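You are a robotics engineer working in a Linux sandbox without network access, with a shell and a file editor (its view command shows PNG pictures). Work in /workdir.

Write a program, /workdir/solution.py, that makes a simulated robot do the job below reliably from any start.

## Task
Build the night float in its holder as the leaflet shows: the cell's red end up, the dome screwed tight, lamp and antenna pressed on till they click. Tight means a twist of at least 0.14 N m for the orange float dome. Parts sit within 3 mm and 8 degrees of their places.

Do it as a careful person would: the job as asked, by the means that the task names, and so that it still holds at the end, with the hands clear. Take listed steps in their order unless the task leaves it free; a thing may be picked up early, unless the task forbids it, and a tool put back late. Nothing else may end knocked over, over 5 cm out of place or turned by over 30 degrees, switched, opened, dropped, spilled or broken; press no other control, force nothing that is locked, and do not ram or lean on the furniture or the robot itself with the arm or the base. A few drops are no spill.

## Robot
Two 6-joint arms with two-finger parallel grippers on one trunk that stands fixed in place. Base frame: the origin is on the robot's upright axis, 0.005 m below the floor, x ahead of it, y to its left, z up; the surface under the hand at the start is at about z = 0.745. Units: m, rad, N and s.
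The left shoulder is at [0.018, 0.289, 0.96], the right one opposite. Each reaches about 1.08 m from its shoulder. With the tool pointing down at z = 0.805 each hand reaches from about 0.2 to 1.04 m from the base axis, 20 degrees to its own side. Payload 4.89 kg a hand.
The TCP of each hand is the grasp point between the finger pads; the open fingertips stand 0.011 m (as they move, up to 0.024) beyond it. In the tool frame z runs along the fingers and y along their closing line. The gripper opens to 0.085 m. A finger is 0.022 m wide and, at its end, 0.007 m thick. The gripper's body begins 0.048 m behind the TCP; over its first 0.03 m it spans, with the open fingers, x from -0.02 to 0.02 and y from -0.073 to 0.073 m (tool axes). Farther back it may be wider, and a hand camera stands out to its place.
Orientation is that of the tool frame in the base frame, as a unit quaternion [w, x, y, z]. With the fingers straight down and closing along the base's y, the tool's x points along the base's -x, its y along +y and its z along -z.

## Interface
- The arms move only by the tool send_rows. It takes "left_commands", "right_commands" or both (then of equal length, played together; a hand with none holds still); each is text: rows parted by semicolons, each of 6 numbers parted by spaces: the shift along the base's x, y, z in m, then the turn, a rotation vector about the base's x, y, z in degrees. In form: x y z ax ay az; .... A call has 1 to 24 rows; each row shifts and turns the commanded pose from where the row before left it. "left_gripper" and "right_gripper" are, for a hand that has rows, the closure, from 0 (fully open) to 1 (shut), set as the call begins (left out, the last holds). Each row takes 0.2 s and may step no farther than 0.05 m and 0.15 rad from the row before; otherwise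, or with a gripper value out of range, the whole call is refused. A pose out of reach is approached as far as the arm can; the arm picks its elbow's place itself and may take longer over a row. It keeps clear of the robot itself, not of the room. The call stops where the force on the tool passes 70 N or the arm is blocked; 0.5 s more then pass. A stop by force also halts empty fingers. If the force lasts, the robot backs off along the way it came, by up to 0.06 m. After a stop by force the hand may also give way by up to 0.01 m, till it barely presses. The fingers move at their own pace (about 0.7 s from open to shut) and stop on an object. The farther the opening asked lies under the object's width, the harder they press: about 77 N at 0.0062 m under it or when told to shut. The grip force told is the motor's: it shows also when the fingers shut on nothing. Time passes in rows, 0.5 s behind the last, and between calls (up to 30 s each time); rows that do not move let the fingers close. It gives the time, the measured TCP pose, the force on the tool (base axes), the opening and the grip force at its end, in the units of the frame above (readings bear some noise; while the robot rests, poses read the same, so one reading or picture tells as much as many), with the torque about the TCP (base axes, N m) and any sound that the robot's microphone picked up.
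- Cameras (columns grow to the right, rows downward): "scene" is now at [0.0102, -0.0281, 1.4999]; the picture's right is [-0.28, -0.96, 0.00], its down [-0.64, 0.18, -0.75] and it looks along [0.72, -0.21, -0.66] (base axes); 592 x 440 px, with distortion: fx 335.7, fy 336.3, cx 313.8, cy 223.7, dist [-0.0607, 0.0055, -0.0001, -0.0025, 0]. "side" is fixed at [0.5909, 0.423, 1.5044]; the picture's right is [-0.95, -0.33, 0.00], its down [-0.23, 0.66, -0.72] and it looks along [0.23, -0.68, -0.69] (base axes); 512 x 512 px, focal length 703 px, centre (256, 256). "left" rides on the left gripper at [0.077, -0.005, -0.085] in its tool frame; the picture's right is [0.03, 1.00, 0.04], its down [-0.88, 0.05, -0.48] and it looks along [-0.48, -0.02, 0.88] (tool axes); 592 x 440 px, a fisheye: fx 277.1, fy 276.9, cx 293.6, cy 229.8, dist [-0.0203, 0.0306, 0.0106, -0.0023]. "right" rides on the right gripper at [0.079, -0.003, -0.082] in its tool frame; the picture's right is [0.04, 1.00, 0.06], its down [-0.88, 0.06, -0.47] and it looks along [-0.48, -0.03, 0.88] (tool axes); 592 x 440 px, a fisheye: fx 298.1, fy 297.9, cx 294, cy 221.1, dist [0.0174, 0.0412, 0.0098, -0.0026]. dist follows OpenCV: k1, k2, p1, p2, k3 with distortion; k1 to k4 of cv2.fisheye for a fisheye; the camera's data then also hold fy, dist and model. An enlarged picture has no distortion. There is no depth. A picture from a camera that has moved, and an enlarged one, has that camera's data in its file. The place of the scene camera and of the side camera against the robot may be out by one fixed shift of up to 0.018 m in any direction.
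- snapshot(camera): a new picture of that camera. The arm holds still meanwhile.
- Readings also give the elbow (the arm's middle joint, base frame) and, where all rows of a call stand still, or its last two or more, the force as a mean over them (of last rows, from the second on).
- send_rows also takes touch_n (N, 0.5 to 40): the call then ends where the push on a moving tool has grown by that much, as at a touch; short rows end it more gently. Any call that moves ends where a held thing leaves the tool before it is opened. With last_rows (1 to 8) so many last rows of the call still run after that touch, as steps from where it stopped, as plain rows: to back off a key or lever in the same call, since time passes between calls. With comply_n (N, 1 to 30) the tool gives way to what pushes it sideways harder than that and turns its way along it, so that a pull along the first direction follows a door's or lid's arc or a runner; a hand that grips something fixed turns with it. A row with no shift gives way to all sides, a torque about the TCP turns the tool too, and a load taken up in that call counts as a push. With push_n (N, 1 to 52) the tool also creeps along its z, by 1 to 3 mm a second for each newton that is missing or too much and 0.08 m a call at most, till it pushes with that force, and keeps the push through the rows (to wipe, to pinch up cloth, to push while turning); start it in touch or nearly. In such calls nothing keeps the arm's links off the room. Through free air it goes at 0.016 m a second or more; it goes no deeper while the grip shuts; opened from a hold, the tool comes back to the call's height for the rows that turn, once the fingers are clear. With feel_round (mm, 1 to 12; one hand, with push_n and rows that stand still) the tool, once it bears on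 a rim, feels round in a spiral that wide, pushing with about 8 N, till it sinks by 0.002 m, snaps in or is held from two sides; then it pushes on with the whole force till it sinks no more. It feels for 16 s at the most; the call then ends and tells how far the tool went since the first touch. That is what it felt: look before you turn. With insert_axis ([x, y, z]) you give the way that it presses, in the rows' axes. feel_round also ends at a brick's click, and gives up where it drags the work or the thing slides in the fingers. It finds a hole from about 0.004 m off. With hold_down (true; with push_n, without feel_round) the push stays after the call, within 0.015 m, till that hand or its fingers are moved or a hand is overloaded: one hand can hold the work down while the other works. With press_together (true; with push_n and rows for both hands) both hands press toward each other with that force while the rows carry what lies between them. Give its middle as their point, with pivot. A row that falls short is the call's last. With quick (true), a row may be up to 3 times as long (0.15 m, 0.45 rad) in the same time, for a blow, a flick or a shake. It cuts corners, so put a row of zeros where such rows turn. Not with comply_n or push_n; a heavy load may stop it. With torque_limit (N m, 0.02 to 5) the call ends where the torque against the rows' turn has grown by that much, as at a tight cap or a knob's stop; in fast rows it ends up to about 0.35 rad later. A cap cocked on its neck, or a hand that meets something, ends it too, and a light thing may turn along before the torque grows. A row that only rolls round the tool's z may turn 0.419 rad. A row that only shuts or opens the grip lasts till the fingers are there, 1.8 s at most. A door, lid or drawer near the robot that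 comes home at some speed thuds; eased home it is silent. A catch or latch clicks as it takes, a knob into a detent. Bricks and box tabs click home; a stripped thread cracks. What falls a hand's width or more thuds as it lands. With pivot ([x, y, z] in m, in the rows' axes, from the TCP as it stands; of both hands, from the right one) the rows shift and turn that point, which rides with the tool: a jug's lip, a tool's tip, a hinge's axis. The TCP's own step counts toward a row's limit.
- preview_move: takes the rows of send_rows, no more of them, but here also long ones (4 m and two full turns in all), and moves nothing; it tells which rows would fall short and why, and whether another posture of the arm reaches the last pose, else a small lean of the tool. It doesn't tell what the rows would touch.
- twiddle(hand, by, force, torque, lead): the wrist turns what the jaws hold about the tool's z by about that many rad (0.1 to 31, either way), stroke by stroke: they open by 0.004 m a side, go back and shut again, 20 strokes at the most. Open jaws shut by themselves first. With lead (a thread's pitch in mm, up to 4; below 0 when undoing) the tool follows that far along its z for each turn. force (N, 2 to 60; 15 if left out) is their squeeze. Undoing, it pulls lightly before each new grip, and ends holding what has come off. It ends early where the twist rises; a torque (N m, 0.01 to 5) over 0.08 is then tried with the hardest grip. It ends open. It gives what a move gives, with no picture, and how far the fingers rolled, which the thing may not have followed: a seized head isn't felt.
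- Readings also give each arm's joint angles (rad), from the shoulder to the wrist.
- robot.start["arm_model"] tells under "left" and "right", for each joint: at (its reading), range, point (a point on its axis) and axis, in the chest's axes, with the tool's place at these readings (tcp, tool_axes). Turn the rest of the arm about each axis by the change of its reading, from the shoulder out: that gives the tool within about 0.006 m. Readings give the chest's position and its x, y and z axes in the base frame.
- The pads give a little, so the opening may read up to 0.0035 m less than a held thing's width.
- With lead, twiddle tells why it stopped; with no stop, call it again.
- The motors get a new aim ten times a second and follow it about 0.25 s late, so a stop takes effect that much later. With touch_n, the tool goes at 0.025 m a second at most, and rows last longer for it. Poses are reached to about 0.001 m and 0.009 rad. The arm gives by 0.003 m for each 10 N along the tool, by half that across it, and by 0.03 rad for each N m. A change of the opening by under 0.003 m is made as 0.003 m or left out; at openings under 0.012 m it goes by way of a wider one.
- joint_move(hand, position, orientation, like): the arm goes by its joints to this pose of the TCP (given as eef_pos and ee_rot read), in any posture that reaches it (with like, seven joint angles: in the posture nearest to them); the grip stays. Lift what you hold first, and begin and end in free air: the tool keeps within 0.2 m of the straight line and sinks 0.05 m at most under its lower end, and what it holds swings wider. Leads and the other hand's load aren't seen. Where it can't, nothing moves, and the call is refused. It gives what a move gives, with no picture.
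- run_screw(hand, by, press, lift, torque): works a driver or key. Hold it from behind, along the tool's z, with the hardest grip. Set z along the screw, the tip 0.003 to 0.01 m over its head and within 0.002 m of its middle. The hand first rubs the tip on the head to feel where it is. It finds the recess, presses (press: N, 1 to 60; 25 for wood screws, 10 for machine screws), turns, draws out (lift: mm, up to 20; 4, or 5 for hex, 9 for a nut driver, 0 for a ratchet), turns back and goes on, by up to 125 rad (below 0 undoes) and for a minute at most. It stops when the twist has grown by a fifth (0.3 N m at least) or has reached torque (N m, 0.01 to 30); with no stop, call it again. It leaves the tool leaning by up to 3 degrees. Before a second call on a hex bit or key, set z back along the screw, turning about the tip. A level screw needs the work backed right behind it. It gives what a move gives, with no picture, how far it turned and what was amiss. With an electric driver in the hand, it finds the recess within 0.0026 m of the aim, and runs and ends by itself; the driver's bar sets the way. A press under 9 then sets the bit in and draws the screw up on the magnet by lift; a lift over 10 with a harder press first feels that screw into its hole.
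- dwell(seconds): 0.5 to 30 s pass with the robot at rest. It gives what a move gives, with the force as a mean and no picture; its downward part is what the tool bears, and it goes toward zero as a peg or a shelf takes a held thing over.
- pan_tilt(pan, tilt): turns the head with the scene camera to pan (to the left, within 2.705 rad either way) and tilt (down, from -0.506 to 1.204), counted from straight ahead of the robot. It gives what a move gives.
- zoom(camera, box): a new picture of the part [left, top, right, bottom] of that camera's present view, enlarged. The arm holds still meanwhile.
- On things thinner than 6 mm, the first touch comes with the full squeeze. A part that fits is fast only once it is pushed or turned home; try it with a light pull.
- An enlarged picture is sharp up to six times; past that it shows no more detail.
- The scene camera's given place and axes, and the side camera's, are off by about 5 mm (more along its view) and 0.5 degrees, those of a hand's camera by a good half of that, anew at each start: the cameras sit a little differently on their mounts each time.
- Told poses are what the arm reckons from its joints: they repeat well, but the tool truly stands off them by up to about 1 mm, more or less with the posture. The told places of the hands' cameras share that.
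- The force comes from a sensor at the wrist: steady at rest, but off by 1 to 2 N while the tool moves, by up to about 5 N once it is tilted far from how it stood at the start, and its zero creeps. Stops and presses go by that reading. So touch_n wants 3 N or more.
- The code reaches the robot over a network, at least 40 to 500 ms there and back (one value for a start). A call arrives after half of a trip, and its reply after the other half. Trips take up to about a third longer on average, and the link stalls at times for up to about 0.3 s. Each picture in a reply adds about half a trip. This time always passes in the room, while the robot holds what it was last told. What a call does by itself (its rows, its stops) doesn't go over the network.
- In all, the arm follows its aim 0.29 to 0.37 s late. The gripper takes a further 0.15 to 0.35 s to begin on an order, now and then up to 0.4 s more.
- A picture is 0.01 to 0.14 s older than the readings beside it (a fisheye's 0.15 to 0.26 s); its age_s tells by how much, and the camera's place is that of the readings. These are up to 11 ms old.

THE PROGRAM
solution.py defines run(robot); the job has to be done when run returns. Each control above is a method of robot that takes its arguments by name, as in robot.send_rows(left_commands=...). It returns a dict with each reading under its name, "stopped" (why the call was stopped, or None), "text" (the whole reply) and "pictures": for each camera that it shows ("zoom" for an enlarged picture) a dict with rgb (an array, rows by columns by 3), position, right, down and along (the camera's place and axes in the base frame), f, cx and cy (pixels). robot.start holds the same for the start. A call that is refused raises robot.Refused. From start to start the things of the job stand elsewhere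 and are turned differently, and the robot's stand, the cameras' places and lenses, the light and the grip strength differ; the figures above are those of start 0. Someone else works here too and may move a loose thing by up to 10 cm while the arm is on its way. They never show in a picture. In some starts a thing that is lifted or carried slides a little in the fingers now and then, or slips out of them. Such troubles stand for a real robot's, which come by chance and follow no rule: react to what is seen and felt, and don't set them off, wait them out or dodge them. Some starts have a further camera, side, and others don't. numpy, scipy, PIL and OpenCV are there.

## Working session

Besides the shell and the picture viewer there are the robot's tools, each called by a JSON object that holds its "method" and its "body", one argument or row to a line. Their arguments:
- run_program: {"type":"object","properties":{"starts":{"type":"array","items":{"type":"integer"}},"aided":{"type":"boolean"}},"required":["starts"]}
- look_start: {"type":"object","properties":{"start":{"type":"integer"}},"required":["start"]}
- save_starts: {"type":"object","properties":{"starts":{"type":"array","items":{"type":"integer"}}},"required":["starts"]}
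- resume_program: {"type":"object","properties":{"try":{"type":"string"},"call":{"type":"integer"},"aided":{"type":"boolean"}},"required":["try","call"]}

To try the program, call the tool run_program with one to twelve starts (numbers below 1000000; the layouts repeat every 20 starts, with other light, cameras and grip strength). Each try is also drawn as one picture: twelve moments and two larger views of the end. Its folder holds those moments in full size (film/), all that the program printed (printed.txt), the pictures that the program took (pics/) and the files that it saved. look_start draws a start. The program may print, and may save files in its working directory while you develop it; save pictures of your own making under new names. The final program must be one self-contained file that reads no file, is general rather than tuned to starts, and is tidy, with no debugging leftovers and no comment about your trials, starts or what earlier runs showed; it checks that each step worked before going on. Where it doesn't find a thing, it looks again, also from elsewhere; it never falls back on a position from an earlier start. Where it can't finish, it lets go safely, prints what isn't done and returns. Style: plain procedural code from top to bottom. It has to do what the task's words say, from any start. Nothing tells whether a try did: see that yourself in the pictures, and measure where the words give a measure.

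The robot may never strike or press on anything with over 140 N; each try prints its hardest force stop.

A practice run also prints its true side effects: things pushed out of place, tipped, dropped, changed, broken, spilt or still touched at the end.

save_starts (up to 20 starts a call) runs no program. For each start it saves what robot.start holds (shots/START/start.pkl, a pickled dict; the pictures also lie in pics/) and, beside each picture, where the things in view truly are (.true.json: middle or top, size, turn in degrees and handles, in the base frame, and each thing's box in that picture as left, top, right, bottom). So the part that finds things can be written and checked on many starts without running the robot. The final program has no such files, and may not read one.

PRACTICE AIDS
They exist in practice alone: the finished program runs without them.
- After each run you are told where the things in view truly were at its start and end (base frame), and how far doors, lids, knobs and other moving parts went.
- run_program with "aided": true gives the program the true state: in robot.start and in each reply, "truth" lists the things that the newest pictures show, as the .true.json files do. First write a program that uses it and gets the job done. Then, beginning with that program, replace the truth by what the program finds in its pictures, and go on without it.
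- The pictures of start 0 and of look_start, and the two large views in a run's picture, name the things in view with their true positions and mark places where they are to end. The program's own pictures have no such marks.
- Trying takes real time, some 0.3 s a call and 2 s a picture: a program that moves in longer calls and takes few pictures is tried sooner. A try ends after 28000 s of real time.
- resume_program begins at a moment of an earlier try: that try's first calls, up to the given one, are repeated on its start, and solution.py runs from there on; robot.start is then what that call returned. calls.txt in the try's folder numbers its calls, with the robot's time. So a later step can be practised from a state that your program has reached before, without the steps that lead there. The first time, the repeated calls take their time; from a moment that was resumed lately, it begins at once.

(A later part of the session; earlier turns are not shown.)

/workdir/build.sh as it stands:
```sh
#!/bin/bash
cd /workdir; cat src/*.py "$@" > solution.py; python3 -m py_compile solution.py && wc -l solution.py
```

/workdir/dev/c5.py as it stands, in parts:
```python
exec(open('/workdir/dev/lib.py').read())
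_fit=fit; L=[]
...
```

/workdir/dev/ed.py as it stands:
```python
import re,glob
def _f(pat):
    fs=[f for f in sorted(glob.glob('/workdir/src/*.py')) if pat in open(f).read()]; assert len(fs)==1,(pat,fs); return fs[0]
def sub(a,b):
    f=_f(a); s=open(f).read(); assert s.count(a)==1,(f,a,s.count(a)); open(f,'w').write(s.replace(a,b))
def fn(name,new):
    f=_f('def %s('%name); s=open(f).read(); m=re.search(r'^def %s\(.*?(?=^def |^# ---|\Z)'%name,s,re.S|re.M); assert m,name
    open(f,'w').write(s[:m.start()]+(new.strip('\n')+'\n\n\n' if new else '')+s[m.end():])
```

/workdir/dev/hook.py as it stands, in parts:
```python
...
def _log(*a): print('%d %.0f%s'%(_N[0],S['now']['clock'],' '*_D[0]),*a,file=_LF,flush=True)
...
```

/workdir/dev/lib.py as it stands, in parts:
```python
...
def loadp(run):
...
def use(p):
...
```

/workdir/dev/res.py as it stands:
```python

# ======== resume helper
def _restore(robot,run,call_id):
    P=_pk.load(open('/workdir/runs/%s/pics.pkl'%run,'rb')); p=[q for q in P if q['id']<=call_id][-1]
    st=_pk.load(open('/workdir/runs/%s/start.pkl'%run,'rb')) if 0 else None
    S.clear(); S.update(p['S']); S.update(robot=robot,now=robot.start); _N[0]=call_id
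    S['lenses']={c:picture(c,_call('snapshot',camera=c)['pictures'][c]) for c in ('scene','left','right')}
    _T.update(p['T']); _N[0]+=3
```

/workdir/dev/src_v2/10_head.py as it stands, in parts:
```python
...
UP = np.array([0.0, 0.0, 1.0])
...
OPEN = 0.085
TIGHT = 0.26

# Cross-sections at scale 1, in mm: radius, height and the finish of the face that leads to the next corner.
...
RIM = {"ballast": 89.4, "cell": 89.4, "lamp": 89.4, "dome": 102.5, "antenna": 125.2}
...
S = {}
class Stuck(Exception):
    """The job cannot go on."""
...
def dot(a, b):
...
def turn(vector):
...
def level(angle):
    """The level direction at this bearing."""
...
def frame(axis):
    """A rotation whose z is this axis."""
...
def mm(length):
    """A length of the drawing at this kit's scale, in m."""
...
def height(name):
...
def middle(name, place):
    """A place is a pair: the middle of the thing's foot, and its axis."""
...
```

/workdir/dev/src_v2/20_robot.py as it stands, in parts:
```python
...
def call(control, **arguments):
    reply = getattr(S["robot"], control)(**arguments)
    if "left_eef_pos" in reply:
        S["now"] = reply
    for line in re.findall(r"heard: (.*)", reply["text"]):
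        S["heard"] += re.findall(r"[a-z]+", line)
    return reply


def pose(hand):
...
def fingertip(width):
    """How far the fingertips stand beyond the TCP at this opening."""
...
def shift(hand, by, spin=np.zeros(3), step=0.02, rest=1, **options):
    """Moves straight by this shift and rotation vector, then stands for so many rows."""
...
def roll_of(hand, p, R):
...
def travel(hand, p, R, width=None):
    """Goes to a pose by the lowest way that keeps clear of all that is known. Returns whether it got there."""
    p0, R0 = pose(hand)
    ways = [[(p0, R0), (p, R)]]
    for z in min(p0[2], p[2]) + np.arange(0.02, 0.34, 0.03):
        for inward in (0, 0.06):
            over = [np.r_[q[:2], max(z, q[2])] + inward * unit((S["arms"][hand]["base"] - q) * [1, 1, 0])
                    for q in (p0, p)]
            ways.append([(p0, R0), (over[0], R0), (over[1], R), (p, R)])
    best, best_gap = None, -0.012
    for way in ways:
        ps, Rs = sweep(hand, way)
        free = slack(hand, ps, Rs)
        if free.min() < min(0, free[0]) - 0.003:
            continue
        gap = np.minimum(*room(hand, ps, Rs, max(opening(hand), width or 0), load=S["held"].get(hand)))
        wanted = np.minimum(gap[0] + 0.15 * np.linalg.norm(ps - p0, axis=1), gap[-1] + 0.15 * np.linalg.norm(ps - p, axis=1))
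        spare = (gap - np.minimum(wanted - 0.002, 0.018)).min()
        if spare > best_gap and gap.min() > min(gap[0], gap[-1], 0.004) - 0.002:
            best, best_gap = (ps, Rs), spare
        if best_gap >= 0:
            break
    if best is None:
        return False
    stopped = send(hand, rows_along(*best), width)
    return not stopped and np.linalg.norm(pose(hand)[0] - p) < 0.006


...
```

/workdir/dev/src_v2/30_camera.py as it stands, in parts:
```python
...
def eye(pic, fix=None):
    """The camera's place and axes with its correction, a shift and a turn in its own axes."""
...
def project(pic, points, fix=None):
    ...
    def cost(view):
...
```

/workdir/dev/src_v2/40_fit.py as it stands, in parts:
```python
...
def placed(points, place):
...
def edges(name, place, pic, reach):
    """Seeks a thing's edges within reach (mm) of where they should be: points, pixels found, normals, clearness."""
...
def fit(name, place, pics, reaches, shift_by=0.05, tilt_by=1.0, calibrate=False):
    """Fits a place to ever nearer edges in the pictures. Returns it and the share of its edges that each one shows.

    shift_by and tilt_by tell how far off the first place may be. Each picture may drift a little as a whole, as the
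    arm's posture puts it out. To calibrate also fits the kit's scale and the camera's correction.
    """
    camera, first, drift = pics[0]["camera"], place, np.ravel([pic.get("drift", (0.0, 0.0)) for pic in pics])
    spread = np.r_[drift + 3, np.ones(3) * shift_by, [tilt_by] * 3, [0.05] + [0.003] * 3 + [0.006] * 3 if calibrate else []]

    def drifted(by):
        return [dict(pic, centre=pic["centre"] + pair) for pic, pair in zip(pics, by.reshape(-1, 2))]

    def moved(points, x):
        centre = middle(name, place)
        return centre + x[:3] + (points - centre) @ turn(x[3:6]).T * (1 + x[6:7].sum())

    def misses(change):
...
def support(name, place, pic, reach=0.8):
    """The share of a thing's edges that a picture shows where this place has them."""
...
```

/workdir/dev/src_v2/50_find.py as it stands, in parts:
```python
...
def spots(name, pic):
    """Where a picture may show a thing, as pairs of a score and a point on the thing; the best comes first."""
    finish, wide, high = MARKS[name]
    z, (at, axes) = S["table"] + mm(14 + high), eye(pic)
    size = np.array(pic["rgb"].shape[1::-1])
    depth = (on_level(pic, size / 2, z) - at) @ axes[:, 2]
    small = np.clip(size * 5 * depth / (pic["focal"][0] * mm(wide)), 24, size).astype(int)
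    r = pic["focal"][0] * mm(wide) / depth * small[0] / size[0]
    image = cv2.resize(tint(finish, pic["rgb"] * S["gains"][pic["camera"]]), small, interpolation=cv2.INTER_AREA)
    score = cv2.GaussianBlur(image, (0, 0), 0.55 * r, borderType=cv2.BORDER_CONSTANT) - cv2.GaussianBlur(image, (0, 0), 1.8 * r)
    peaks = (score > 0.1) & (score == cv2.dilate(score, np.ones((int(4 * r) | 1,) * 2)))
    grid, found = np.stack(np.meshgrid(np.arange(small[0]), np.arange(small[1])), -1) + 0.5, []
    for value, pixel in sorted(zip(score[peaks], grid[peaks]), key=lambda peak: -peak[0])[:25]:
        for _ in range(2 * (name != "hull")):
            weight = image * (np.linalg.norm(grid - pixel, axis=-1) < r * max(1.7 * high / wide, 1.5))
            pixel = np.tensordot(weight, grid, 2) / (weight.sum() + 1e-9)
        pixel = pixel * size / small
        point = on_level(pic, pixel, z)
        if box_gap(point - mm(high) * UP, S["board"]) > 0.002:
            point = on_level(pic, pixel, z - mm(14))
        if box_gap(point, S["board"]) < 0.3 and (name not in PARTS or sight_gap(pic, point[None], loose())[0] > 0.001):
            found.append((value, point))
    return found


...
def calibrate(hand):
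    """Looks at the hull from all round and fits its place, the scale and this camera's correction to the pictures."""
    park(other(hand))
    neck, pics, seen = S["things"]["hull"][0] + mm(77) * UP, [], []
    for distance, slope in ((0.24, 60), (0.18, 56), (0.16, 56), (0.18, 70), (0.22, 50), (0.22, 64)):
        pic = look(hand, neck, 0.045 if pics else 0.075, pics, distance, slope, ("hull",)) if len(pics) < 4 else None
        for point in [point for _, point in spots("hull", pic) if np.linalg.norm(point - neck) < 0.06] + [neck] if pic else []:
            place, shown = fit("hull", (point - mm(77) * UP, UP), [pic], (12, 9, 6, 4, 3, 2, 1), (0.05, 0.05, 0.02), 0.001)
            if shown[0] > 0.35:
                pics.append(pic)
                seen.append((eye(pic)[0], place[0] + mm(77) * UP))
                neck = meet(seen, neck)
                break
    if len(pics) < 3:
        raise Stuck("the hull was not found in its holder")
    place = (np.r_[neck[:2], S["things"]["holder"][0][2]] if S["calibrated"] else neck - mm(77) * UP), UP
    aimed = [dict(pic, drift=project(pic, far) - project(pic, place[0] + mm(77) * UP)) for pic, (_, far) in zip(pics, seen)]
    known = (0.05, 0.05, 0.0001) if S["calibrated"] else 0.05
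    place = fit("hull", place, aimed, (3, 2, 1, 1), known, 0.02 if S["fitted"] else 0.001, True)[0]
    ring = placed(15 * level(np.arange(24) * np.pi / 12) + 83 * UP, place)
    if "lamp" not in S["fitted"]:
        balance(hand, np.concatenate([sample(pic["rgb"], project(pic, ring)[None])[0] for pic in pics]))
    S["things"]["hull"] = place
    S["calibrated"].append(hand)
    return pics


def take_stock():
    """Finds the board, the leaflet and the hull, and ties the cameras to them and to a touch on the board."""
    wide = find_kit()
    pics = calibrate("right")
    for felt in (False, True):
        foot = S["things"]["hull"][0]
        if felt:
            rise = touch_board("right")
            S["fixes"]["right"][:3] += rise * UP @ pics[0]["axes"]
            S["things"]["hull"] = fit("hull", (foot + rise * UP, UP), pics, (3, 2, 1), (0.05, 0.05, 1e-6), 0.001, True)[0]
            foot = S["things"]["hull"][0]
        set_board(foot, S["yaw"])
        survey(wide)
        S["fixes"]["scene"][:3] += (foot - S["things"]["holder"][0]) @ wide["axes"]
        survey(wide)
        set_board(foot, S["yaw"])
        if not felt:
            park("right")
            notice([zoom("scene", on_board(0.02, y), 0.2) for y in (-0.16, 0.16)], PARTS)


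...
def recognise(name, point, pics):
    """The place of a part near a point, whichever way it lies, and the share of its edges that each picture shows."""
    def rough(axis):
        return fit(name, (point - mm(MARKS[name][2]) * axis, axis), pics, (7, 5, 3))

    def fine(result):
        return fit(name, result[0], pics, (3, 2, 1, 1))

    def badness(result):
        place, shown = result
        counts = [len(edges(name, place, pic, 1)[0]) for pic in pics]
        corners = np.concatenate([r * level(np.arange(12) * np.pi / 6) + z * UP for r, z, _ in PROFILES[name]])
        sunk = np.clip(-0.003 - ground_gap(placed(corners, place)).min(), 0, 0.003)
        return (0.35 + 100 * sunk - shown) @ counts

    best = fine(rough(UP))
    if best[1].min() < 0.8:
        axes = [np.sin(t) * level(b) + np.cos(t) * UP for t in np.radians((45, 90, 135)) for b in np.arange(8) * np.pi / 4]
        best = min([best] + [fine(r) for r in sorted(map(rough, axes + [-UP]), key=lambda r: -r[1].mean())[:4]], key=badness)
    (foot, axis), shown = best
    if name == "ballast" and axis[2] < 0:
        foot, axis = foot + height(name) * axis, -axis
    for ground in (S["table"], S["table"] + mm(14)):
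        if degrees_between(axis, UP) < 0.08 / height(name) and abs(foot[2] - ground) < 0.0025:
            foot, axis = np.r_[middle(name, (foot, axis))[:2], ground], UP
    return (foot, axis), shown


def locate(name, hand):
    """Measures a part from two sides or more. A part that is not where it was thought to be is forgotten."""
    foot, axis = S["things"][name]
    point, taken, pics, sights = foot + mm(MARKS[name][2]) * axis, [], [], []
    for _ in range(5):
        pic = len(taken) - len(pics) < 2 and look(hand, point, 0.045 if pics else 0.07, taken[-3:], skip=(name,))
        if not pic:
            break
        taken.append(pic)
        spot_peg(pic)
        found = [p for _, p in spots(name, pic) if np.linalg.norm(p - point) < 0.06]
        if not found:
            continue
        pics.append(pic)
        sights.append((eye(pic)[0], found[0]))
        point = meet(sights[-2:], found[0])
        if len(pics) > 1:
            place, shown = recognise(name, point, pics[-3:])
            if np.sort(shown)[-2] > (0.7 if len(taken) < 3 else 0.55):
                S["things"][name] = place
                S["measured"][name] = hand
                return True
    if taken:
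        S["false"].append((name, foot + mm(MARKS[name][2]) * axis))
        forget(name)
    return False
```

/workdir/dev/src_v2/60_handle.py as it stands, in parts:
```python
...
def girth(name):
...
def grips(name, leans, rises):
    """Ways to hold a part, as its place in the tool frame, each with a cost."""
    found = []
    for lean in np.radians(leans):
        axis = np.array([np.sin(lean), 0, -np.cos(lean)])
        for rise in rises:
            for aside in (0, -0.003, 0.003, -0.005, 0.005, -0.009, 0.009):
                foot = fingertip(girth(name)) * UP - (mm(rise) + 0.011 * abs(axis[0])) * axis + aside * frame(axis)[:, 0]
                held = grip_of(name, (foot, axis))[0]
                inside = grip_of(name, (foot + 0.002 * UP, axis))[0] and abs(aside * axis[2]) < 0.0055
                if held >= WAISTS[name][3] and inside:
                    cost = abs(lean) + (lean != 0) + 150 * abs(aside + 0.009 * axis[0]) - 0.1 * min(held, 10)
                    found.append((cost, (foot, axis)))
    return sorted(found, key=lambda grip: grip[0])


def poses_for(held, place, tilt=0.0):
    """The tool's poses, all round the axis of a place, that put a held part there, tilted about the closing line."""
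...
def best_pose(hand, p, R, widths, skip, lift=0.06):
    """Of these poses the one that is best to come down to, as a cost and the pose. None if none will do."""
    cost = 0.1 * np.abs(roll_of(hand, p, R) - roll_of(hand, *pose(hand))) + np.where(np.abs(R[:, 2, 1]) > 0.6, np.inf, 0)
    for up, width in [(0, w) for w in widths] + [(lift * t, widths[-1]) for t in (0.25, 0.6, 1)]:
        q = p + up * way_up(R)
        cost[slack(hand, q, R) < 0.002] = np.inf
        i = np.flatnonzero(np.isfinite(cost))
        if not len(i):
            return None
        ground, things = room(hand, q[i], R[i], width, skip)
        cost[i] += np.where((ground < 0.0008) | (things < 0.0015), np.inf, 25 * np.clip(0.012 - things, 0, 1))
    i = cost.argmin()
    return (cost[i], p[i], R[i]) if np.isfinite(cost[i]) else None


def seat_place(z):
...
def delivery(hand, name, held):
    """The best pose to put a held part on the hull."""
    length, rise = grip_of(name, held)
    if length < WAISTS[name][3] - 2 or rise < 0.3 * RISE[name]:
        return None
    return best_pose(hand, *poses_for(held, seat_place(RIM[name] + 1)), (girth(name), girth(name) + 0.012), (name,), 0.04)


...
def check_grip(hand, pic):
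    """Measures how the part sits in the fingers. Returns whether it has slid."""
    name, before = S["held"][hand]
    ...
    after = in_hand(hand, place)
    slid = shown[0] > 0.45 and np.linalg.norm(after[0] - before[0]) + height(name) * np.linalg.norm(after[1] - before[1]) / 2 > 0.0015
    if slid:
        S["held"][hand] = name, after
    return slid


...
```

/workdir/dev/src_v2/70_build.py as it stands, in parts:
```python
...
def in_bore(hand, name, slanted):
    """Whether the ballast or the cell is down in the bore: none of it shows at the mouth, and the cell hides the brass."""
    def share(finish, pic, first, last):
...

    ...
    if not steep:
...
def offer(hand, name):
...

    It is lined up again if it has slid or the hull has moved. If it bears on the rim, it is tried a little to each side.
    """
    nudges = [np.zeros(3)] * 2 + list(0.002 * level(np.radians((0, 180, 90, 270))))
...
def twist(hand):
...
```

```bash
cd /workdir; cat > dev/r2.py <<'E'
def run(robot):
    _restore(robot,'021_start9',237)
    _log('start',twist('right'),twist('left'))
    for i in range(70):
        shift('right', np.zeros(3), np.radians(-0.6) * UP)
        _log(i,twist('right'),twist('left'),'%.1f'%np.degrees(roll_of('right',*pose('right'))),S['heard'][-2:])
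        if 'crack' in S['heard']: break
E
./build.sh dev/hook.py dev/res.py dev/r2.py; sed -n '225,246p' runs/021_start9/calls.txt | cut -c1-150
```

```text
1470 solution.py
225 517.7 s send_rows
226 519.8 s send_rows
227 525.1 s send_rows
228 527.5 s send_rows
229 531.3 s send_rows
230 532.6 s send_rows
231 534.7 s send_rows
232 537.0 s send_rows
233 538.9 s send_rows
234 540.7 s send_rows
235 542.0 s send_rows
236 544.2 s send_rows
237 548.4 s send_rows
238 549.7 s send_rows
239 551.0 s send_rows
240 553.0 s send_rows
241 554.7 s send_rows
242 559.2 s send_rows
243 561.2 s send_rows
244 563.1 s send_rows
245 567.9 s send_rows
246 572.0 s send_rows
```

{"method": "resume_program", "body": {
  "try": "021_start9",
  "call": 237,
  "aided": true
}}

```text
start 9: the program ran to its end; ended at 644 s after 73 calls; force stops 0; side effects: nf hull is still touched; nf dome is still touched; picture: runs/022_start9/film.png
truly, at the start (base frame, m): brass ballast middle [0.693, 0.141, 0.753], turned 21.0 degrees; blue cell middle [0.744, 0.115, 0.76], turned 160.0 degrees; green lamp insert middle [0.766, -0.007, 0.757], turned -153.0 degrees; orange float dome middle [0.806, -0.157, 0.772], turned -158.0 degrees; lime antenna middle [0.633, -0.152, 0.775], turned -105.0 degrees; black float hull middle [0.7, 0.03, 0.791], turned -92.0 degrees; night float kit board middle [0.7, 0.03, 0.752], turned -92.0 degrees
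truly, at the end (base frame, m): brass ballast middle [0.699, 0.032, 0.803], turned -36.0 degrees; blue cell middle [0.7, 0.031, 0.822], turned 130.0 degrees; green lamp insert middle [0.699, 0.031, 0.84], turned 170.0 degrees; orange float dome middle [0.699, 0.031, 0.848], turned -98.0 degrees; lime antenna middle [0.633, -0.152, 0.775], turned -105.0 degrees; black float hull middle [0.699, 0.031, 0.792], turned -129.0 degrees; night float kit board middle [0.699, 0.031, 0.752], turned -92.0 degrees; night float leaflet middle [0.96, 0.125, 0.86], turned -95.0 degrees
truly, parts that move: card box left side turns from 90 (shut) to 0 (open) degrees: 0 at the start, 0 to 0 on the way, 0 at the end; card box left front ear turns from 90 (shut) to 0 (open) degrees: 0 at the start, 0 to 0 on the way, 0 at the end; card box left back ear turns from 90 (shut) to 0 (open) degrees: 0 at the start, 0 to 0 on the way, 0 at the end; card box left lid wing turns from 90 (shut) to 0 (open) degrees: 0 at the start, 0 to 0 on the way, 0 at the end
```

```bash
cd /workdir; awk '{printf "%s:%s/%s/%s  ", $3,$4,$5,$6}' runs/022_start9/log.txt; echo; grep -c crack runs/022_start9/log.txt
```

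```text
start:0.02/0.39/  0:0.17/0.26/-82.0  1:0.39/0.04/-81.6  2:0.46/-0.05/-81.4  3:0.66/-0.24/-81.0  4:0.79/-0.37/-80.8  5:0.95/-0.52/-80.4  6:1.08/-0.64/-80.3  7:1.28/-0.83/-79.7  8:1.3/-0.85/-79.4  9:1.33/-0.9/-78.7  10:1.36/-0.92/-78.1  11:1.43/-0.98/-77.6  12:1.47/-0.99/-77.1  13:1.48/-1.06/-76.7  14:1.57/-1.11/-76.1  15:1.39/-0.95/-74.9  16:1.39/-0.89/-74.5  17:1.41/-0.94/-74.0  18:1.39/-0.91/-73.4  19:1.38/-0.93/-72.8  20:1.36/-0.92/-72.2  21:1.36/-0.94/-71.5  22:1.34/-0.91/-70.8  23:1.33/-0.9/-70.2  24:1.31/-0.89/-69.4  25:1.3/-0.94/-69.1  26:1.28/-0.91/-68.3  27:1.26/-0.88/-67.6  28:1.25/-0.82/-67.4  29:1.23/-0.82/-66.4  30:1.22/-0.8/-65.7  31:1.2/-0.79/-65.4  32:1.15/-0.74/-64.4  33:1.03/-0.61/-63.8  34:1.13/-0.71/-63.3  35:0.99/-0.64/-62.5  36:1.14/-0.79/-62.1  37:1.22/-0.85/-61.8  38:1.25/-0.89/-60.9  39:1.26/-0.89/-60.6  40:1.32/-0.97/-60.0  41:1.37/-1.02/-59.2  42:1.36/-1.04/-59.2  43:1.44/-1.11/-58.2  44:1.47/-1.17/-58.0  45:1.5/-1.2/-57.6  46:1.56/-1.29/-56.8  47:1.6/-1.23/-56.5  48:1.67/-1.27/-55.9  49:1.71/-1.27/-55.4  50:1.75/-1.31/-55.0  51:1.75/-1.3/-54.1  52:1.79/-1.31/-53.6  53:1.67/-1.32/-52.8  54:1.56/-1.17/-52.0  55:1.53/-1.16/-51.6  56:1.51/-1.15/-50.7  57:1.5/-1.14/-50.3  58:1.48/-1.12/-49.3  59:1.47/-1.11/-48.9  60:1.45/-1.04/-48.2  61:1.42/-1.03/-47.7  62:1.39/-1.04/-46.9  63:1.37/-0.99/-46.0  64:1.33/-0.94/-45.4  65:1.31/-0.95/-45.3  66:1.31/-0.9/-44.5  67:1.24/-0.88/-43.6  68:1.23/-0.81/-43.1  69:1.19/-0.76/-42.3  
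0
```

```bash
cd /workdir; cat > dev/e9.py <<'E'
exec(open('/workdir/dev/ed.py').read())
sub("TIGHT = 0.26\n", "TIGHT = 0.3\n")
sub('''    reply = getattr(S["robot"], control)(**arguments)
''','''    try:
        reply = getattr(S["robot"], control)(**arguments)
    except S["robot"].Refused as refusal:
        raise Stuck("%s was refused (%s)" % (control, refusal))
''')
sub('''        wanted = np.minimum(gap[0] + 0.15 * np.linalg.norm(ps - p0, axis=1), gap[-1] + 0.15 * np.linalg.norm(ps - p, axis=1))
''','''        wanted = np.min([gap[end] + 0.15 * np.linalg.norm(ps - ps[end], axis=1) for end in (0, -1)], 0)
''')
sub('''    spread = np.r_[drift + 3, np.ones(3) * shift_by, [tilt_by] * 3, [0.05] + [0.003] * 3 + [0.006] * 3 if calibrate else []]
''','''    spread = np.r_[np.full(len(drift), 3.0), np.ones(3) * shift_by, [tilt_by] * 3]
    if calibrate:
        spread = np.r_[spread, 0.05, [0.003] * 3, [0.006] * 3]
''') if 0 else None
sub('''    spread = np.r_[drift + 3, np.ones(3) * shift_by, [tilt_by] * 3, [0.05] + [0.003] * 3 + [0.006] * 3 if calibrate else []]
''','''    spread = np.r_[drift + 3, np.ones(3) * shift_by, [tilt_by] * 3]
    if calibrate:
        spread = np.r_[spread, 0.05, [0.003] * 3, [0.006] * 3]
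''')
sub('''    score = cv2.GaussianBlur(image, (0, 0), 0.55 * r, borderType=cv2.BORDER_CONSTANT) - cv2.GaussianBlur(image, (0, 0), 1.8 * r)
''','''    score = cv2.GaussianBlur(image, (0, 0), 0.55 * r, borderType=cv2.BORDER_CONSTANT)
    score -= cv2.GaussianBlur(image, (0, 0), 1.8 * r)
''')
sub('''        for point in [point for _, point in spots("hull", pic) if np.linalg.norm(point - neck) < 0.06] + [neck] if pic else []:
            place, shown = fit("hull", (point - mm(77) * UP, UP), [pic], (12, 9, 6, 4, 3, 2, 1), (0.05, 0.05, 0.02), 0.001)
''','''        if not pic:
            continue
        for point in [point for _, point in spots("hull", pic) if np.linalg.norm(point - neck) < 0.06] + [neck]:
            guess = point - mm(77) * UP, UP
            place, shown = fit("hull", guess, [pic], (12, 9, 6, 4, 3, 2, 1), (0.05, 0.05, 0.02), 0.001)
''')
sub('''    aimed = [dict(pic, drift=project(pic, far) - project(pic, place[0] + mm(77) * UP)) for pic, (_, far) in zip(pics, seen)]
''','''    aimed = [dict(pic, drift=project(pic, far) - project(pic, place[0] + mm(77) * UP))
             for pic, (_, far) in zip(pics, seen)]
''')
sub('''            S["things"]["hull"] = fit("hull", (foot + rise * UP, UP), pics, (3, 2, 1), (0.05, 0.05, 1e-6), 0.001, True)[0]
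            foot = S["things"]["hull"][0]
''','''            foot, axis = fit("hull", (foot + rise * UP, UP), pics, (3, 2, 1), (0.05, 0.05, 1e-6), 0.001, True)[0]
            S["things"]["hull"] = foot, axis
''')
sub('''        axes = [np.sin(t) * level(b) + np.cos(t) * UP for t in np.radians((45, 90, 135)) for b in np.arange(8) * np.pi / 4]
        best = min([best] + [fine(r) for r in sorted(map(rough, axes + [-UP]), key=lambda r: -r[1].mean())[:4]], key=badness)
''','''        axes = [np.sin(tilt) * level(bearing) + np.cos(tilt) * UP
                for tilt in np.radians((45, 90, 135)) for bearing in np.arange(8) * np.pi / 4]
        likely = sorted(map(rough, axes + [-UP]), key=lambda result: -result[1].mean())[:4]
        best = min([best] + [fine(result) for result in likely], key=badness)
''')
sub('''                foot = fingertip(girth(name)) * UP - (mm(rise) + 0.011 * abs(axis[0])) * axis + aside * frame(axis)[:, 0]
''','''                foot = fingertip(girth(name)) * UP - (mm(rise) + 0.011 * abs(axis[0])) * axis
                foot += aside * frame(axis)[:, 0]
''')
sub('''    cost = 0.1 * np.abs(roll_of(hand, p, R) - roll_of(hand, *pose(hand))) + np.where(np.abs(R[:, 2, 1]) > 0.6, np.inf, 0)
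''','''    cost = 0.1 * np.abs(roll_of(hand, p, R) - roll_of(hand, *pose(hand)))
    cost[np.abs(R[:, 2, 1]) > 0.6] = np.inf
''')
sub('''    return best_pose(hand, *poses_for(held, seat_place(RIM[name] + 1)), (girth(name), girth(name) + 0.012), (name,), 0.04)
''','''    p, R = poses_for(held, seat_place(RIM[name] + 1))
    return best_pose(hand, p, R, (girth(name), girth(name) + 0.012), (name,), 0.04)
''')
sub('''    slid = shown[0] > 0.45 and np.linalg.norm(after[0] - before[0]) + height(name) * np.linalg.norm(after[1] - before[1]) / 2 > 0.0015
''','''    shifted, tilted = np.linalg.norm(np.subtract(after, before), axis=1)
    slid = shown[0] > 0.45 and shifted + tilted * height(name) / 2 > 0.0015
''')
sub('''"""Whether the ballast or the cell is down in the bore: none of it shows at the mouth, and the cell hides the brass."""''',
    '''"""Whether the ballast or the cell is down in the bore: neither shows at the mouth; the cell hides the brass."""''')
sub('''    It is lined up again if it has slid or the hull has moved. If it bears on the rim, it is tried a little to each side.
''','''    It is lined up again if it has slid or the hull has moved. If it bears on the rim, it is tried a little aside.
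''')
E
python3 dev/e9.py; cat src/*.py | awk 'length>120 {print NR": "$0}'; grep -n "drift" src/*.py | head -20; grep -n "drift" dev/src_v1/*.py | head
```

```text
src/40_fit.py:90:    shift_by and tilt_by tell how far off the first place may be. Each picture may drift a little as a whole, as the
src/40_fit.py:93:    camera, first, drift = pics[0]["camera"], place, np.ravel([pic.get("drift", (0.0, 0.0)) for pic in pics])
src/40_fit.py:94:    spread = np.r_[drift + 3, np.ones(3) * shift_by, [tilt_by] * 3]
src/40_fit.py:98:    def drifted(by):
src/40_fit.py:106:        more, x = np.split(change * spread, [len(drift)])
src/40_fit.py:109:                               for pic, (points, found, normals, _) in zip(drifted(drift + more), seen)])
src/40_fit.py:112:        seen = [edges(name, place, pic, reach) for pic in drifted(drift)]
src/40_fit.py:116:        gone = np.r_[drift, middle(name, place) - middle(name, first), np.cross(first[1], place[1]), S["scale"] - 1,
src/40_fit.py:121:        more, x = np.split(change * spread, [len(drift)])
src/40_fit.py:122:        place, drift = (moved(place[0], x), turn(x[3:6]) @ place[1]), drift + more
src/40_fit.py:126:    return place, np.array([support(name, place, pic) for pic in drifted(np.clip(drift, -12, 12))])
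src/50_find.py:195:    aimed = [dict(pic, drift=project(pic, far) - project(pic, place[0] + mm(77) * UP))
dev/src_v1/40_fit.py:90:    shift_by and tilt_by tell how far off the first place may be. Each picture may drift a little as a whole, as the
dev/src_v1/40_fit.py:93:    camera, first, drift = pics[0]["camera"], place, np.ravel([pic.get("drift", (0.0, 0.0)) for pic in pics])
dev/src_v1/40_fit.py:94:    spread = np.r_[drift + 3, np.ones(3) * shift_by, [tilt_by] * 3, [0.05] + [0.003] * 3 + [0.006] * 3 if calibrate else []]
dev/src_v1/40_fit.py:96:    def drifted(by):
dev/src_v1/40_fit.py:104:        more, x = np.split(change * spread, [len(drift)])
dev/src_v1/40_fit.py:107:                               for pic, (points, found, normals, _) in zip(drifted(drift + more), seen)])
dev/src_v1/40_fit.py:110:        seen = [edges(name, place, pic, reach) for pic in drifted(drift)]
dev/src_v1/40_fit.py:114:        gone = np.r_[drift, middle(name, place) - middle(name, first), np.cross(first[1], place[1]), S["scale"] - 1,
dev/src_v1/40_fit.py:119:        more, x = np.split(change * spread, [len(drift)])
dev/src_v1/40_fit.py:120:        place, drift = (moved(place[0], x), turn(x[3:6]) @ place[1]), drift + more
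```

```bash
cd /workdir; cat dev/lib.py; grep -l calibrate dev/c*.py dev/f*.py; head -8 runs/021_start9/log.txt | cut -c1-200; ls runs | tr '\n' ' '
```

```text
import pickle,glob,time,sys,os
import numpy as np
np.set_printoptions(precision=4,suppress=True,linewidth=170)
for f in sorted(glob.glob('/workdir/src/*.py')): exec(compile(open(f).read(),f,'exec'))
class Fake:
    def __init__(s,start): s.start=start; s.r={k:v for k,v in start.items()}; s.n=0
    def send_rows(s,**a):
        s.r=dict(s.r)
        for h in HANDS:
            if h+'_gripper' in a: s.r[h+'_gripper_width']=0.085*(1-a[h+'_gripper'])
            if h+'_commands' in a:
                w,x,y,z=s.r[h+'_ee_rot']; R=Rotation.from_quat([x,y,z,w]); p=np.array(s.r[h+'_eef_pos'])
                for row in a[h+'_commands'].split(';'):
                    v=np.array(row.split(),float); assert np.linalg.norm(v[:3])<=0.05 and np.linalg.norm(v[3:])<=8.59,v
                    p=p+v[:3]; R=Rotation.from_rotvec(np.radians(v[3:]))*R; s.n+=1
                q=R.as_quat(); s.r[h+'_eef_pos']=list(p); s.r[h+'_ee_rot']=[q[3],*q[:3]]
        return s.r
def load(f):
    D=pickle.load(open(f,'rb'))
    begin(Fake(pickle.load(open('/workdir/shots/0/start.pkl','rb'))))
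    S.update(D['S'])
    for p in D['P']:
        p['rgb']=cv2.GaussianBlur(cv2.imdecode(p['rgb'],1).astype(np.float32),(0,0),1.0)
        if 'fingers' not in p: p['fingers']=finger_boxes(*p['pose'],0.085) if p['pose'] else []
    return D
def tile(ims,cols,w,out='/workdir/view/t.png',labels=None):
    o=[]
    for i,im in enumerate(ims):
        im=np.ascontiguousarray(np.clip(im[:,:,::-1],0,255).astype(np.uint8)); im=cv2.resize(im,(w,int(w*im.shape[0]/im.shape[1])),interpolation=cv2.INTER_AREA)
        if labels: cv2.putText(im,str(labels[i]),(3,14),0,0.45,(0,255,255),1)
        o.append(im)
    h=max(i.shape[0] for i in o); o=[np.vstack([i,np.zeros((h-i.shape[0],w,3),np.uint8)]) for i in o]
    while len(o)%cols: o.append(np.zeros_like(o[0]))
    cv2.imwrite(out,np.vstack([np.hstack(o[i:i+cols]) for i in range(0,len(o),cols)]))

def draw(name,place,pic,reach=1.0,im=None):
    im=pic['rgb'].astype(np.uint8) if im is None else im
    pts,found,nrm,w=edges(name,place,pic,reach)
    px=project(pic,placed(pts,place))
    for a,b,c in zip(px,found,w):
        cv2.circle(im,tuple(int(v*16) for v in a-.5),20,(0,255,255) if c>.5 else (255,0,255),-1,cv2.LINE_AA,4)
        if c>.5: cv2.line(im,tuple(int(v*16) for v in a-.5),tuple(int(v*16) for v in b-.5),(255,255,0),1,cv2.LINE_AA,4)
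    return im
STARTS=(1,2,3,4,5,7,8,14,15,17,18,41)

def prof_rows(name,place,pic,reach):
    pts,found,nrm,w=edges(name,place,pic,reach)
    P=np.array([c[:2] for c in PROFILES[name]],float)
    rz=np.c_[np.hypot(pts[:,0],pts[:,1]),pts[:,2]]
    d=P[1:]-P[:-1]; t=np.clip(((rz[:,None]-P[:-1])*d).sum(-1)/(d*d).sum(-1),0,1)
    seg=np.linalg.norm(P[:-1]+t[...,None]*d-rz[:,None],axis=-1).argmin(1); t=t[np.arange(len(seg)),seg]
    f=lambda q: dot(project(pic,placed(q,place))-found,nrm)
    m=f(pts); gr=(f(pts+0.01*unit(pts*[1,1,0]))-m)/0.01; gz=(f(pts+0.01*UP)-m)/0.01
    J=np.zeros((len(pts),len(P),2)); i=np.arange(len(pts))
    J[i,seg,0]+=gr*(1-t); J[i,seg+1,0]+=gr*t; J[i,seg,1]+=gz*(1-t); J[i,seg+1,1]+=gz*t
    Jp=np.stack([(f(pts+0.01*e)-m)/0.01 for e in np.eye(3)],1)
    return J.reshape(len(pts),-1),m,w/(1+(m/(0.3*reach))**2)**2,Jp
def prof_update(name,rows,fixed=()):
    P=np.array([c[:2] for c in PROFILES[name]],float); n=P.size
    A=np.eye(n)*1.0; b=np.zeros(n)
    for J,m,w,Jp in rows:
        # each picture may shift freely across its line of sight
        H=np.linalg.inv((Jp.T*w)@Jp+np.eye(3)*0.5); K=(J.T*w)@Jp
        A+=(J.T*w)@J-K@H@K.T; b+=(J.T*w)@m-K@H@((Jp.T*w)@m)
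    for i,k in list(fixed)+[(i,0) for i in range(len(P)) if P[i,0]==0]: A[2*i+k,2*i+k]+=1e9
    P-=np.linalg.solve(A,b).reshape(-1,2)
    PROFILES[name]=[(round(float(p[0]),2),round(float(p[1]),2),c[2]) for p,c in zip(P,PROFILES[name])]
    return np.sqrt(np.diag(np.linalg.inv(A))).reshape(-1,2)

def loadp(run):
    P=pickle.load(open('/workdir/runs/%s/pics.pkl'%run,'rb'))
    begin(Fake(pickle.load(open('/workdir/shots/0/start.pkl','rb'))))
    for p in P: p['rgb']=np.ascontiguousarray(cv2.imdecode(p['rgb'],1)[:,:,::-1]).astype(np.float32)
    return P
def use(p):
    import copy
    S.update(copy.deepcopy(p['S']))
dev/c1.py
dev/f1.py
dev/f2.py
14 30 fit calibrate hull [0.9, 0.79, 0.86, 0.86] moved [-0.1  0.3 -1.7] 0.0 deg mid [699.4  30.4 791.9] tilt 0.0 | err [-0.6  0.4  0.9] true tilt 0
19 45  ! send_rows the force on the tool changed by as much as was as [] [618.  -38.  771.5] [-0.4, 0.1, 1.1] 0.02 0.0197
20 47 touch_board right -> -0.0002918 0.0s
20 47 fit take_stock hull [0.9, 0.79, 0.85, 0.86] moved [0.2 0.2 0. ] 0.0 deg mid [699.5  30.6 791.7] tilt 0.0 | err [-0.5  0.6  0.7] true tilt 0
30 73  fit calibrate hull [0.79, 0.9, 0.88, 0.8] moved [ 0.5  0.3 -0. ] 0.0 deg mid [699.5  30.7 790.8] tilt 0.0 | err [-0.5  0.7 -0.2] true tilt 0
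34 80  fit inspect hull [0.82, 0.89] moved [ 0.4 -0.5 -0.1] 0.1 deg mid [699.9  30.2 790.7] tilt 0.1 | err [-0.1  0.2 -0.3] true tilt 0
38 88   recognise cell [0.78, 0.83] mid [743.5 114.5 759.2] tilt 0.0 | err [-0.5 -0.5 -0.8] true tilt 0 1.6s
38 88  locate cell left -> True 1.7s
002_start0 004_start0 005_start0 006_start0 007_start0 008_start0 009_start0 010_start0 011_start0 012_start0 012_start1 013_start1 013_start14 013_start15 013_start17 013_start18 013_start2 013_start3 013_start4 013_start41 013_start5 013_start7 013_start8 014_start3 015_start1 015_start17 015_start2 015_start3 015_start41 015_start8 016_start0 016_start1 016_start10 016_start17 016_start3 016_start4 016_start41 016_start5 016_start6 016_start7 016_start8 016_start9 017_start5 018_start5 019_start5 020_start8 021_start11 021_start12 021_start13 021_start14 021_start15 021_start16 021_start18 021_start19 021_start23 021_start28 021_start5 021_start9 022_start9 
```

```bash
cd /workdir; cat > dev/c9.py <<'E'
import sys
src=open('/workdir/dev/lib.py').read()
exec(src)
from multiprocessing import Pool
base=open('/workdir/src/40_fit.py').read()
def one(run):
    P=loadp(run); out=[]
    cal=[p for p in P if p['why']=='calibrate' and p['camera']=='right']
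    T=P[-1]['T']; true=max(T['board']['size'])/0.46; hz=T['hull']['size'][2]/0.0894
    rise=float([l for l in open('/workdir/runs/%s/log.txt'%run) if 'touch_board' in l][0].split('->')[1].split()[0])
    for variant in ('drift + 3','np.full(len(drift), 3.0)','np.full(len(drift), 1.5)','np.full(len(drift), 6.0)'):
        exec(base.replace('drift + 3',variant),globals())
        use(cal[0]); it=iter(cal)
        globals()['look']=lambda *a,**k: next(it,None); globals()['park']=lambda h: True
        pics=calibrate('right'); foot=S['things']['hull'][0]
        if variant=='drift + 3': zt=foot[2]+rise
        r=zt-foot[2]; s0=S['scale']
        S["fixes"]["right"][:3] += r * UP @ pics[0]["axes"]
        pl,sh=fit("hull", (foot + r * UP, UP), pics, (3, 2, 1), (0.05, 0.05, 1e-6), 0.001, True)
        out.append((100*(S['scale']/true-1),r*1000,np.linalg.norm((pl[0]-P[3]['T']['hull']['centre'])[:2])*1000,sh.mean()))
    return run,true,hz,np.array(out)
runs=[os.path.basename(d) for d in sorted(glob.glob('/workdir/runs/021_*')+glob.glob('/workdir/runs/016_*'))]
with Pool(8) as pool: R=pool.map(one,runs)
np.set_printoptions(precision=1)
for run,t,hz,o in R: print(run,'%.3f %.3f'%(t,hz),o[:,0],o[:,1],o[:,2])
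A=np.array([r[3] for r in R]); np.set_printoptions(precision=2); print(A.mean(0).T,A.std(0).T)
E
nproc; time python3 dev/c9.py
```

```text
2
016_start0 1.043 1.040 [-0.4 -0.4 -0.7 -0.2] [-3.4 -3.3 -3.5 -3.1] [0.5 0.5 0.5 0.5]
016_start1 0.943 0.940 [0.  0.  0.  0.2] [ 0.3  0.1 -0.1  0.6] [0.9 0.9 1.  1. ]
016_start10 1.024 1.018 [0.4 0.4 0.1 0.6] [-1.6 -2.3 -2.8 -1.7] [0.3 0.3 0.3 0.4]
016_start17 0.950 0.940 [-0.7 -0.7 -0.7 -0.8] [1.6 2.5 2.  2.8] [0.6 0.6 0.6 0.5]
016_start3 0.974 0.973 [-0.4 -0.4 -0.4 -0.4] [-3.3 -1.3 -0.7 -2.5] [0.6 0.6 0.6 0.6]
016_start4 0.952 0.951 [0.7 0.7 0.4 0.8] [-4.2 -4.1 -4.  -4.2] [0.4 0.4 0.5 0.4]
016_start41 0.943 0.940 [-1.1 -1.1 -0.7 -1.3] [5.2 4.9 4.8 5. ] [1.2 1.2 1.3 1.1]
016_start5 0.983 0.973 [ 0.3  0.2 -0.   0.5] [-1.8 -2.3 -2.7 -1.9] [0.5 0.5 0.5 0.6]
016_start6 1.057 1.051 [-0.9 -0.8 -0.4 -1.2] [-1.5 -0.   1.5 -2.1] [0.6 0.6 0.5 0.6]
016_start7 1.030 1.029 [ 0.4  0.4 -0.   0.7] [-4.6 -4.3 -4.6 -3.9] [0.4 0.4 0.3 0.5]
016_start8 0.946 0.940 [-1.  -1.  -0.7 -1.3] [6.6 6.4 6.1 6.8] [0.4 0.4 0.5 0.4]
016_start9 0.996 0.996 [-0.2 -0.2  0.1 -0.3] [ 0.2  0.5  1.3 -0.2] [0.7 0.7 0.7 0.6]
021_start11 1.030 1.029 [-0.2 -0.2 -0.3 -0.2] [-1.3 -1.1 -1.  -1.3] [0.8 0.8 0.8 0.7]
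021_start12 0.970 0.962 [-0. -0.  0. -0.] [-5.9 -3.9 -3.1 -5.1] [0.5 0.5 0.4 0.5]
021_start13 0.983 0.973 [-1.  -1.1 -0.5 -1.5] [4.3 5.2 5.5 4.8] [0.6 0.6 0.5 0.7]
021_start14 1.013 1.007 [-0.  -0.  -0.2  0.1] [-3.8 -3.5 -3.3 -3.7] [1.2 1.2 1.1 1.2]
021_start15 0.961 0.962 [-0.4 -0.4 -0.4 -0.3] [4.1 2.6 1.8 3.7] [0.3 0.3 0.3 0.3]
021_start16 1.030 1.029 [-1.2 -1.2 -1.  -1.6] [-0.4  2.1  2.8  0.6] [0.3 0.3 0.3 0.4]
021_start18 1.030 1.029 [-0.4 -0.4 -0.2 -0.5] [0.2 0.4 0.9 0. ] [0.6 0.6 0.6 0.5]
021_start19 0.939 0.940 [0.7 0.7 0.2 1.1] [-2.  -3.9 -4.6 -2.7] [0.5 0.5 0.6 0.4]
021_start23 0.974 0.973 [0.3 0.3 0.  0.6] [-2.7 -3.2 -3.6 -2.7] [0.7 0.7 0.7 0.7]
021_start28 0.946 0.940 [-0.5 -0.5 -0.3 -0.6] [3.6 3.6 3.5 3.7] [0.7 0.7 0.8 0.6]
021_start5 0.983 0.973 [0.3 0.3 0.1 0.4] [-2.1 -1.9 -2.  -1.9] [0.6 0.6 0.6 0.5]
021_start9 0.996 0.996 [-0.2 -0.2  0.1 -0.3] [-0.3  0.2  0.9 -0.5] [0.8 0.8 0.8 0.7]
[[-0.23 -0.23 -0.23 -0.24]
 [-0.53 -0.27 -0.2  -0.4 ]
 [ 0.6   0.6   0.6   0.61]
 [ 0.82  0.82  0.82  0.82]] [[0.55 0.56 0.35 0.76]
 [3.24 3.15 3.21 3.21]
 [0.23 0.23 0.25 0.22]
 [0.03 0.03 0.02 0.02]]
real	1m4.648s
user	2m1.607s
sys	0m4.847s
```

```bash
cd /workdir; cat > dev/e10.py <<'E'
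exec(open('/workdir/dev/ed.py').read())
fn('fit','''
def fit(name, place, pics, reaches, shift_by=0.05, tilt_by=1.0, scale_by=None):
    """Fits a place to ever nearer edges in the pictures. Returns it and the share of its edges that each one shows.

    shift_by and tilt_by tell how far off the first place may be. Each picture may drift a little as a whole, as the
    arm's posture puts it out. With scale_by the kit's scale and the camera's correction are fitted as well.
    """
    camera, first, scale = pics[0]["camera"], place, S["scale"]
    drift = np.ravel([pic.get("drift", (0.0, 0.0)) for pic in pics])
    spread = np.r_[np.full(len(drift), 1.5 if scale_by else 3), np.ones(3) * shift_by, [tilt_by] * 3]
    if scale_by:
        spread = np.r_[spread, scale_by, [0.003] * 3, [0.006] * 3]

    def drifted(by):
        return [dict(pic, centre=pic["centre"] + pair) for pic, pair in zip(pics, by.reshape(-1, 2))]

    def moved(points, x):
        centre = middle(name, place)
        return centre + x[:3] + (points - centre) @ turn(x[3:6]).T * (1 + x[6:7].sum())

    def misses(change):
        more, x = np.split(change * spread, [len(drift)])
        fix = S["fixes"][camera] + x[7:] if scale_by else None
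        return np.concatenate([dot(project(pic, moved(placed(points, place), x), fix) - found, normals)
                               for pic, (points, found, normals, _) in zip(drifted(drift + more), seen)])

    for reach in reaches:
        seen = [edges(name, place, pic, reach) for pic in drifted(drift)]
        change, clear = np.zeros(len(spread)), np.concatenate([e[3] for e in seen])
        miss = misses(change)
        slopes = np.stack([(misses(1e-4 * step) - miss) / 1e-4 for step in np.eye(len(spread))], 1)
        gone = np.r_[drift, middle(name, place) - middle(name, first), np.cross(first[1], place[1]),
                     S["scale"] / scale - 1, S["fixes"][camera]][:len(spread)] / spread
        for width in reach * np.array([1, 0.5, 0.3, 0.2, 0.2]):
            weighted = slopes.T * clear / (1 + ((miss + slopes @ change) / width) ** 2) ** 2
            change = -np.linalg.solve(weighted @ slopes + np.eye(len(spread)), weighted @ miss + gone)
        more, x = np.split(change * spread, [len(drift)])
        place, drift = (moved(place[0], x), turn(x[3:6]) @ place[1]), drift + more
        if scale_by:
            S["scale"] *= 1 + x[6]
            S["fixes"][camera] = S["fixes"][camera] + x[7:]
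    return place, np.array([support(name, place, pic) for pic in drifted(np.clip(drift, -12, 12))])
''')
sub('''    known = (0.05, 0.05, 0.0001) if S["calibrated"] else 0.05
    place = fit("hull", place, aimed, (3, 2, 1, 1), known, 0.02 if S["fitted"] else 0.001, True)[0]
''','''    shift_by, scale_by = ((0.05, 0.05, 0.0001), 0.002) if S["calibrated"] else (0.05, 0.05)
    place = fit("hull", place, aimed, (3, 2, 1, 1), shift_by, 0.02 if S["fitted"] else 0.001, scale_by)[0]
''')
sub("(0.05, 0.05, 1e-6), 0.001, True)[0]","(0.05, 0.05, 1e-6), 0.001, 0.05)[0]")
E
python3 dev/e10.py; cat > dev/c9.py <<'E'
import sys
exec(open('/workdir/dev/lib.py').read())
from multiprocessing import Pool
base=open('/workdir/src/40_fit.py').read()
def one(run):
    P=loadp(run); out=[]
    cal=[p for p in P if p['why']=='calibrate' and p['camera']=='right']
    call_=[p for p in P if p['why']=='calibrate' and p['camera']=='left']
    T=P[-1]['T']; true=max(T['board']['size'])/0.46
    zt=[p for p in P if p['why'] in('locate','inspect')][0]['S']['things']['holder'][0][2]
    for variant in ('1.0 if scale_by','1.5 if scale_by','3 if scale_by'):
        exec(base.replace('1.5 if scale_by',variant),globals())
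        use(cal[0]); it=iter(cal)
        globals()['look']=lambda *a,**k: next(it,None); globals()['park']=lambda h: True
        pics=calibrate('right'); foot=S['things']['hull'][0]
        r=zt-foot[2]
        S["fixes"]["right"][:3] += r * UP @ pics[0]["axes"]
        pl,sh=fit("hull", (foot + r * UP, UP), pics, (3, 2, 1), (0.05, 0.05, 1e-6), 0.001, 0.05)
        o=[100*(S['scale']/true-1),r*1000,np.linalg.norm((pl[0]-P[3]['T']['hull']['centre'])[:2])*1000,np.nan,np.nan]
        if call_:
            s=S['scale']; use(call_[0]); S['scale']=s; it=iter(call_); calibrate('left'); o[3]=100*(S['scale']/true-1); o[4]=np.linalg.norm((seat_place(80)[0]-call_[0]['T']['hull']['centre'])[:2])*1000
        out.append(o)
    return run,true,100*(P[-1]['S']['scale']/true-1),np.array(out)
runs=[os.path.basename(d) for d in sorted(glob.glob('/workdir/runs/021_*')+glob.glob('/workdir/runs/016_*'))]
with Pool(2) as pool: R=pool.map(one,runs)
np.set_printoptions(precision=1)
for run,t,hz,o in R:
    if np.isfinite(o[0,3]): print(run,'%.3f old %.1f'%(t,hz),o[:,0],o[:,3],o[:,4])
A=np.array([r[3] for r in R]); np.set_printoptions(precision=2); print(np.nanmean(A,0).T,np.nanstd(A,0).T)
E
time python3 dev/c9.py
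```

```text
016_start0 1.043 old -0.3 [-0.8 -0.7 -0.4] [-0.7 -0.6 -0.3] [0.3 0.3 0.2]
016_start10 1.024 old 1.3 [-0.   0.1  0.5] [-0.   0.2  0.5] [1. 1. 1.]
016_start17 0.950 old -1.5 [-0.8 -0.8 -0.9] [-0.8 -0.8 -1. ] [1.2 1.2 1.1]
016_start3 0.974 old -1.0 [-0.4 -0.4 -0.5] [-0.3 -0.4 -0.5] [0.4 0.4 0.4]
016_start4 0.952 old 0.4 [0.3 0.3 0.5] [0.2 0.3 0.5] [1.1 1.1 1.1]
016_start6 1.057 old -0.4 [-0.2 -0.4 -0.7] [-0.2 -0.4 -0.7] [0.4 0.4 0.3]
016_start7 1.030 old -0.5 [-0.2  0.   0.5] [-0.2 -0.   0.4] [0.7 0.7 0.8]
016_start9 0.996 old -2.1 [ 0.2  0.1 -0.2] [ 0.1 -0.  -0.2] [0.4 0.4 0.5]
021_start11 1.030 old -0.7 [-0.3 -0.2 -0.1] [-0.3 -0.2 -0.1] [0.7 0.7 0.7]
021_start12 0.970 old 0.7 [ 0.  -0.  -0.1] [ 0.   0.  -0.1] [0.4 0.4 0.4]
021_start13 0.983 old -1.5 [-0.4 -0.6 -1.1] [-0.4 -0.6 -1.1] [0.6 0.6 0.6]
021_start14 1.013 old -1.4 [-0.3 -0.2 -0. ] [-0.4 -0.3 -0.1] [0.9 0.9 0.9]
021_start16 1.030 old 0.4 [-0.6 -0.7 -1.2] [-0.5 -0.7 -1.1] [0.7 0.7 0.7]
021_start19 0.939 old -0.7 [-0.1  0.1  0.5] [-0.2 -0.   0.5] [0.6 0.6 0.5]
021_start23 0.974 old 0.3 [-0.2 -0.   0.3] [-0.1 -0.   0.3] [0.6 0.6 0.6]
021_start9 0.996 old -2.2 [ 0.2  0.  -0.2] [ 0.1 -0.  -0.3] [0.5 0.6 0.6]
[[-0.26 -0.27 -0.28]
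 [-0.21 -0.22 -0.29]
 [ 0.6   0.59  0.6 ]
 [-0.24 -0.23 -0.21]
 [ 0.66  0.66  0.65]] [[0.29 0.33 0.56]
 [3.24 3.21 3.14]
 [0.26 0.25 0.23]
 [0.28 0.32 0.54]
 [0.26 0.26 0.27]]
real	1m8.570s
user	2m10.979s
sys	0m1.831s
```

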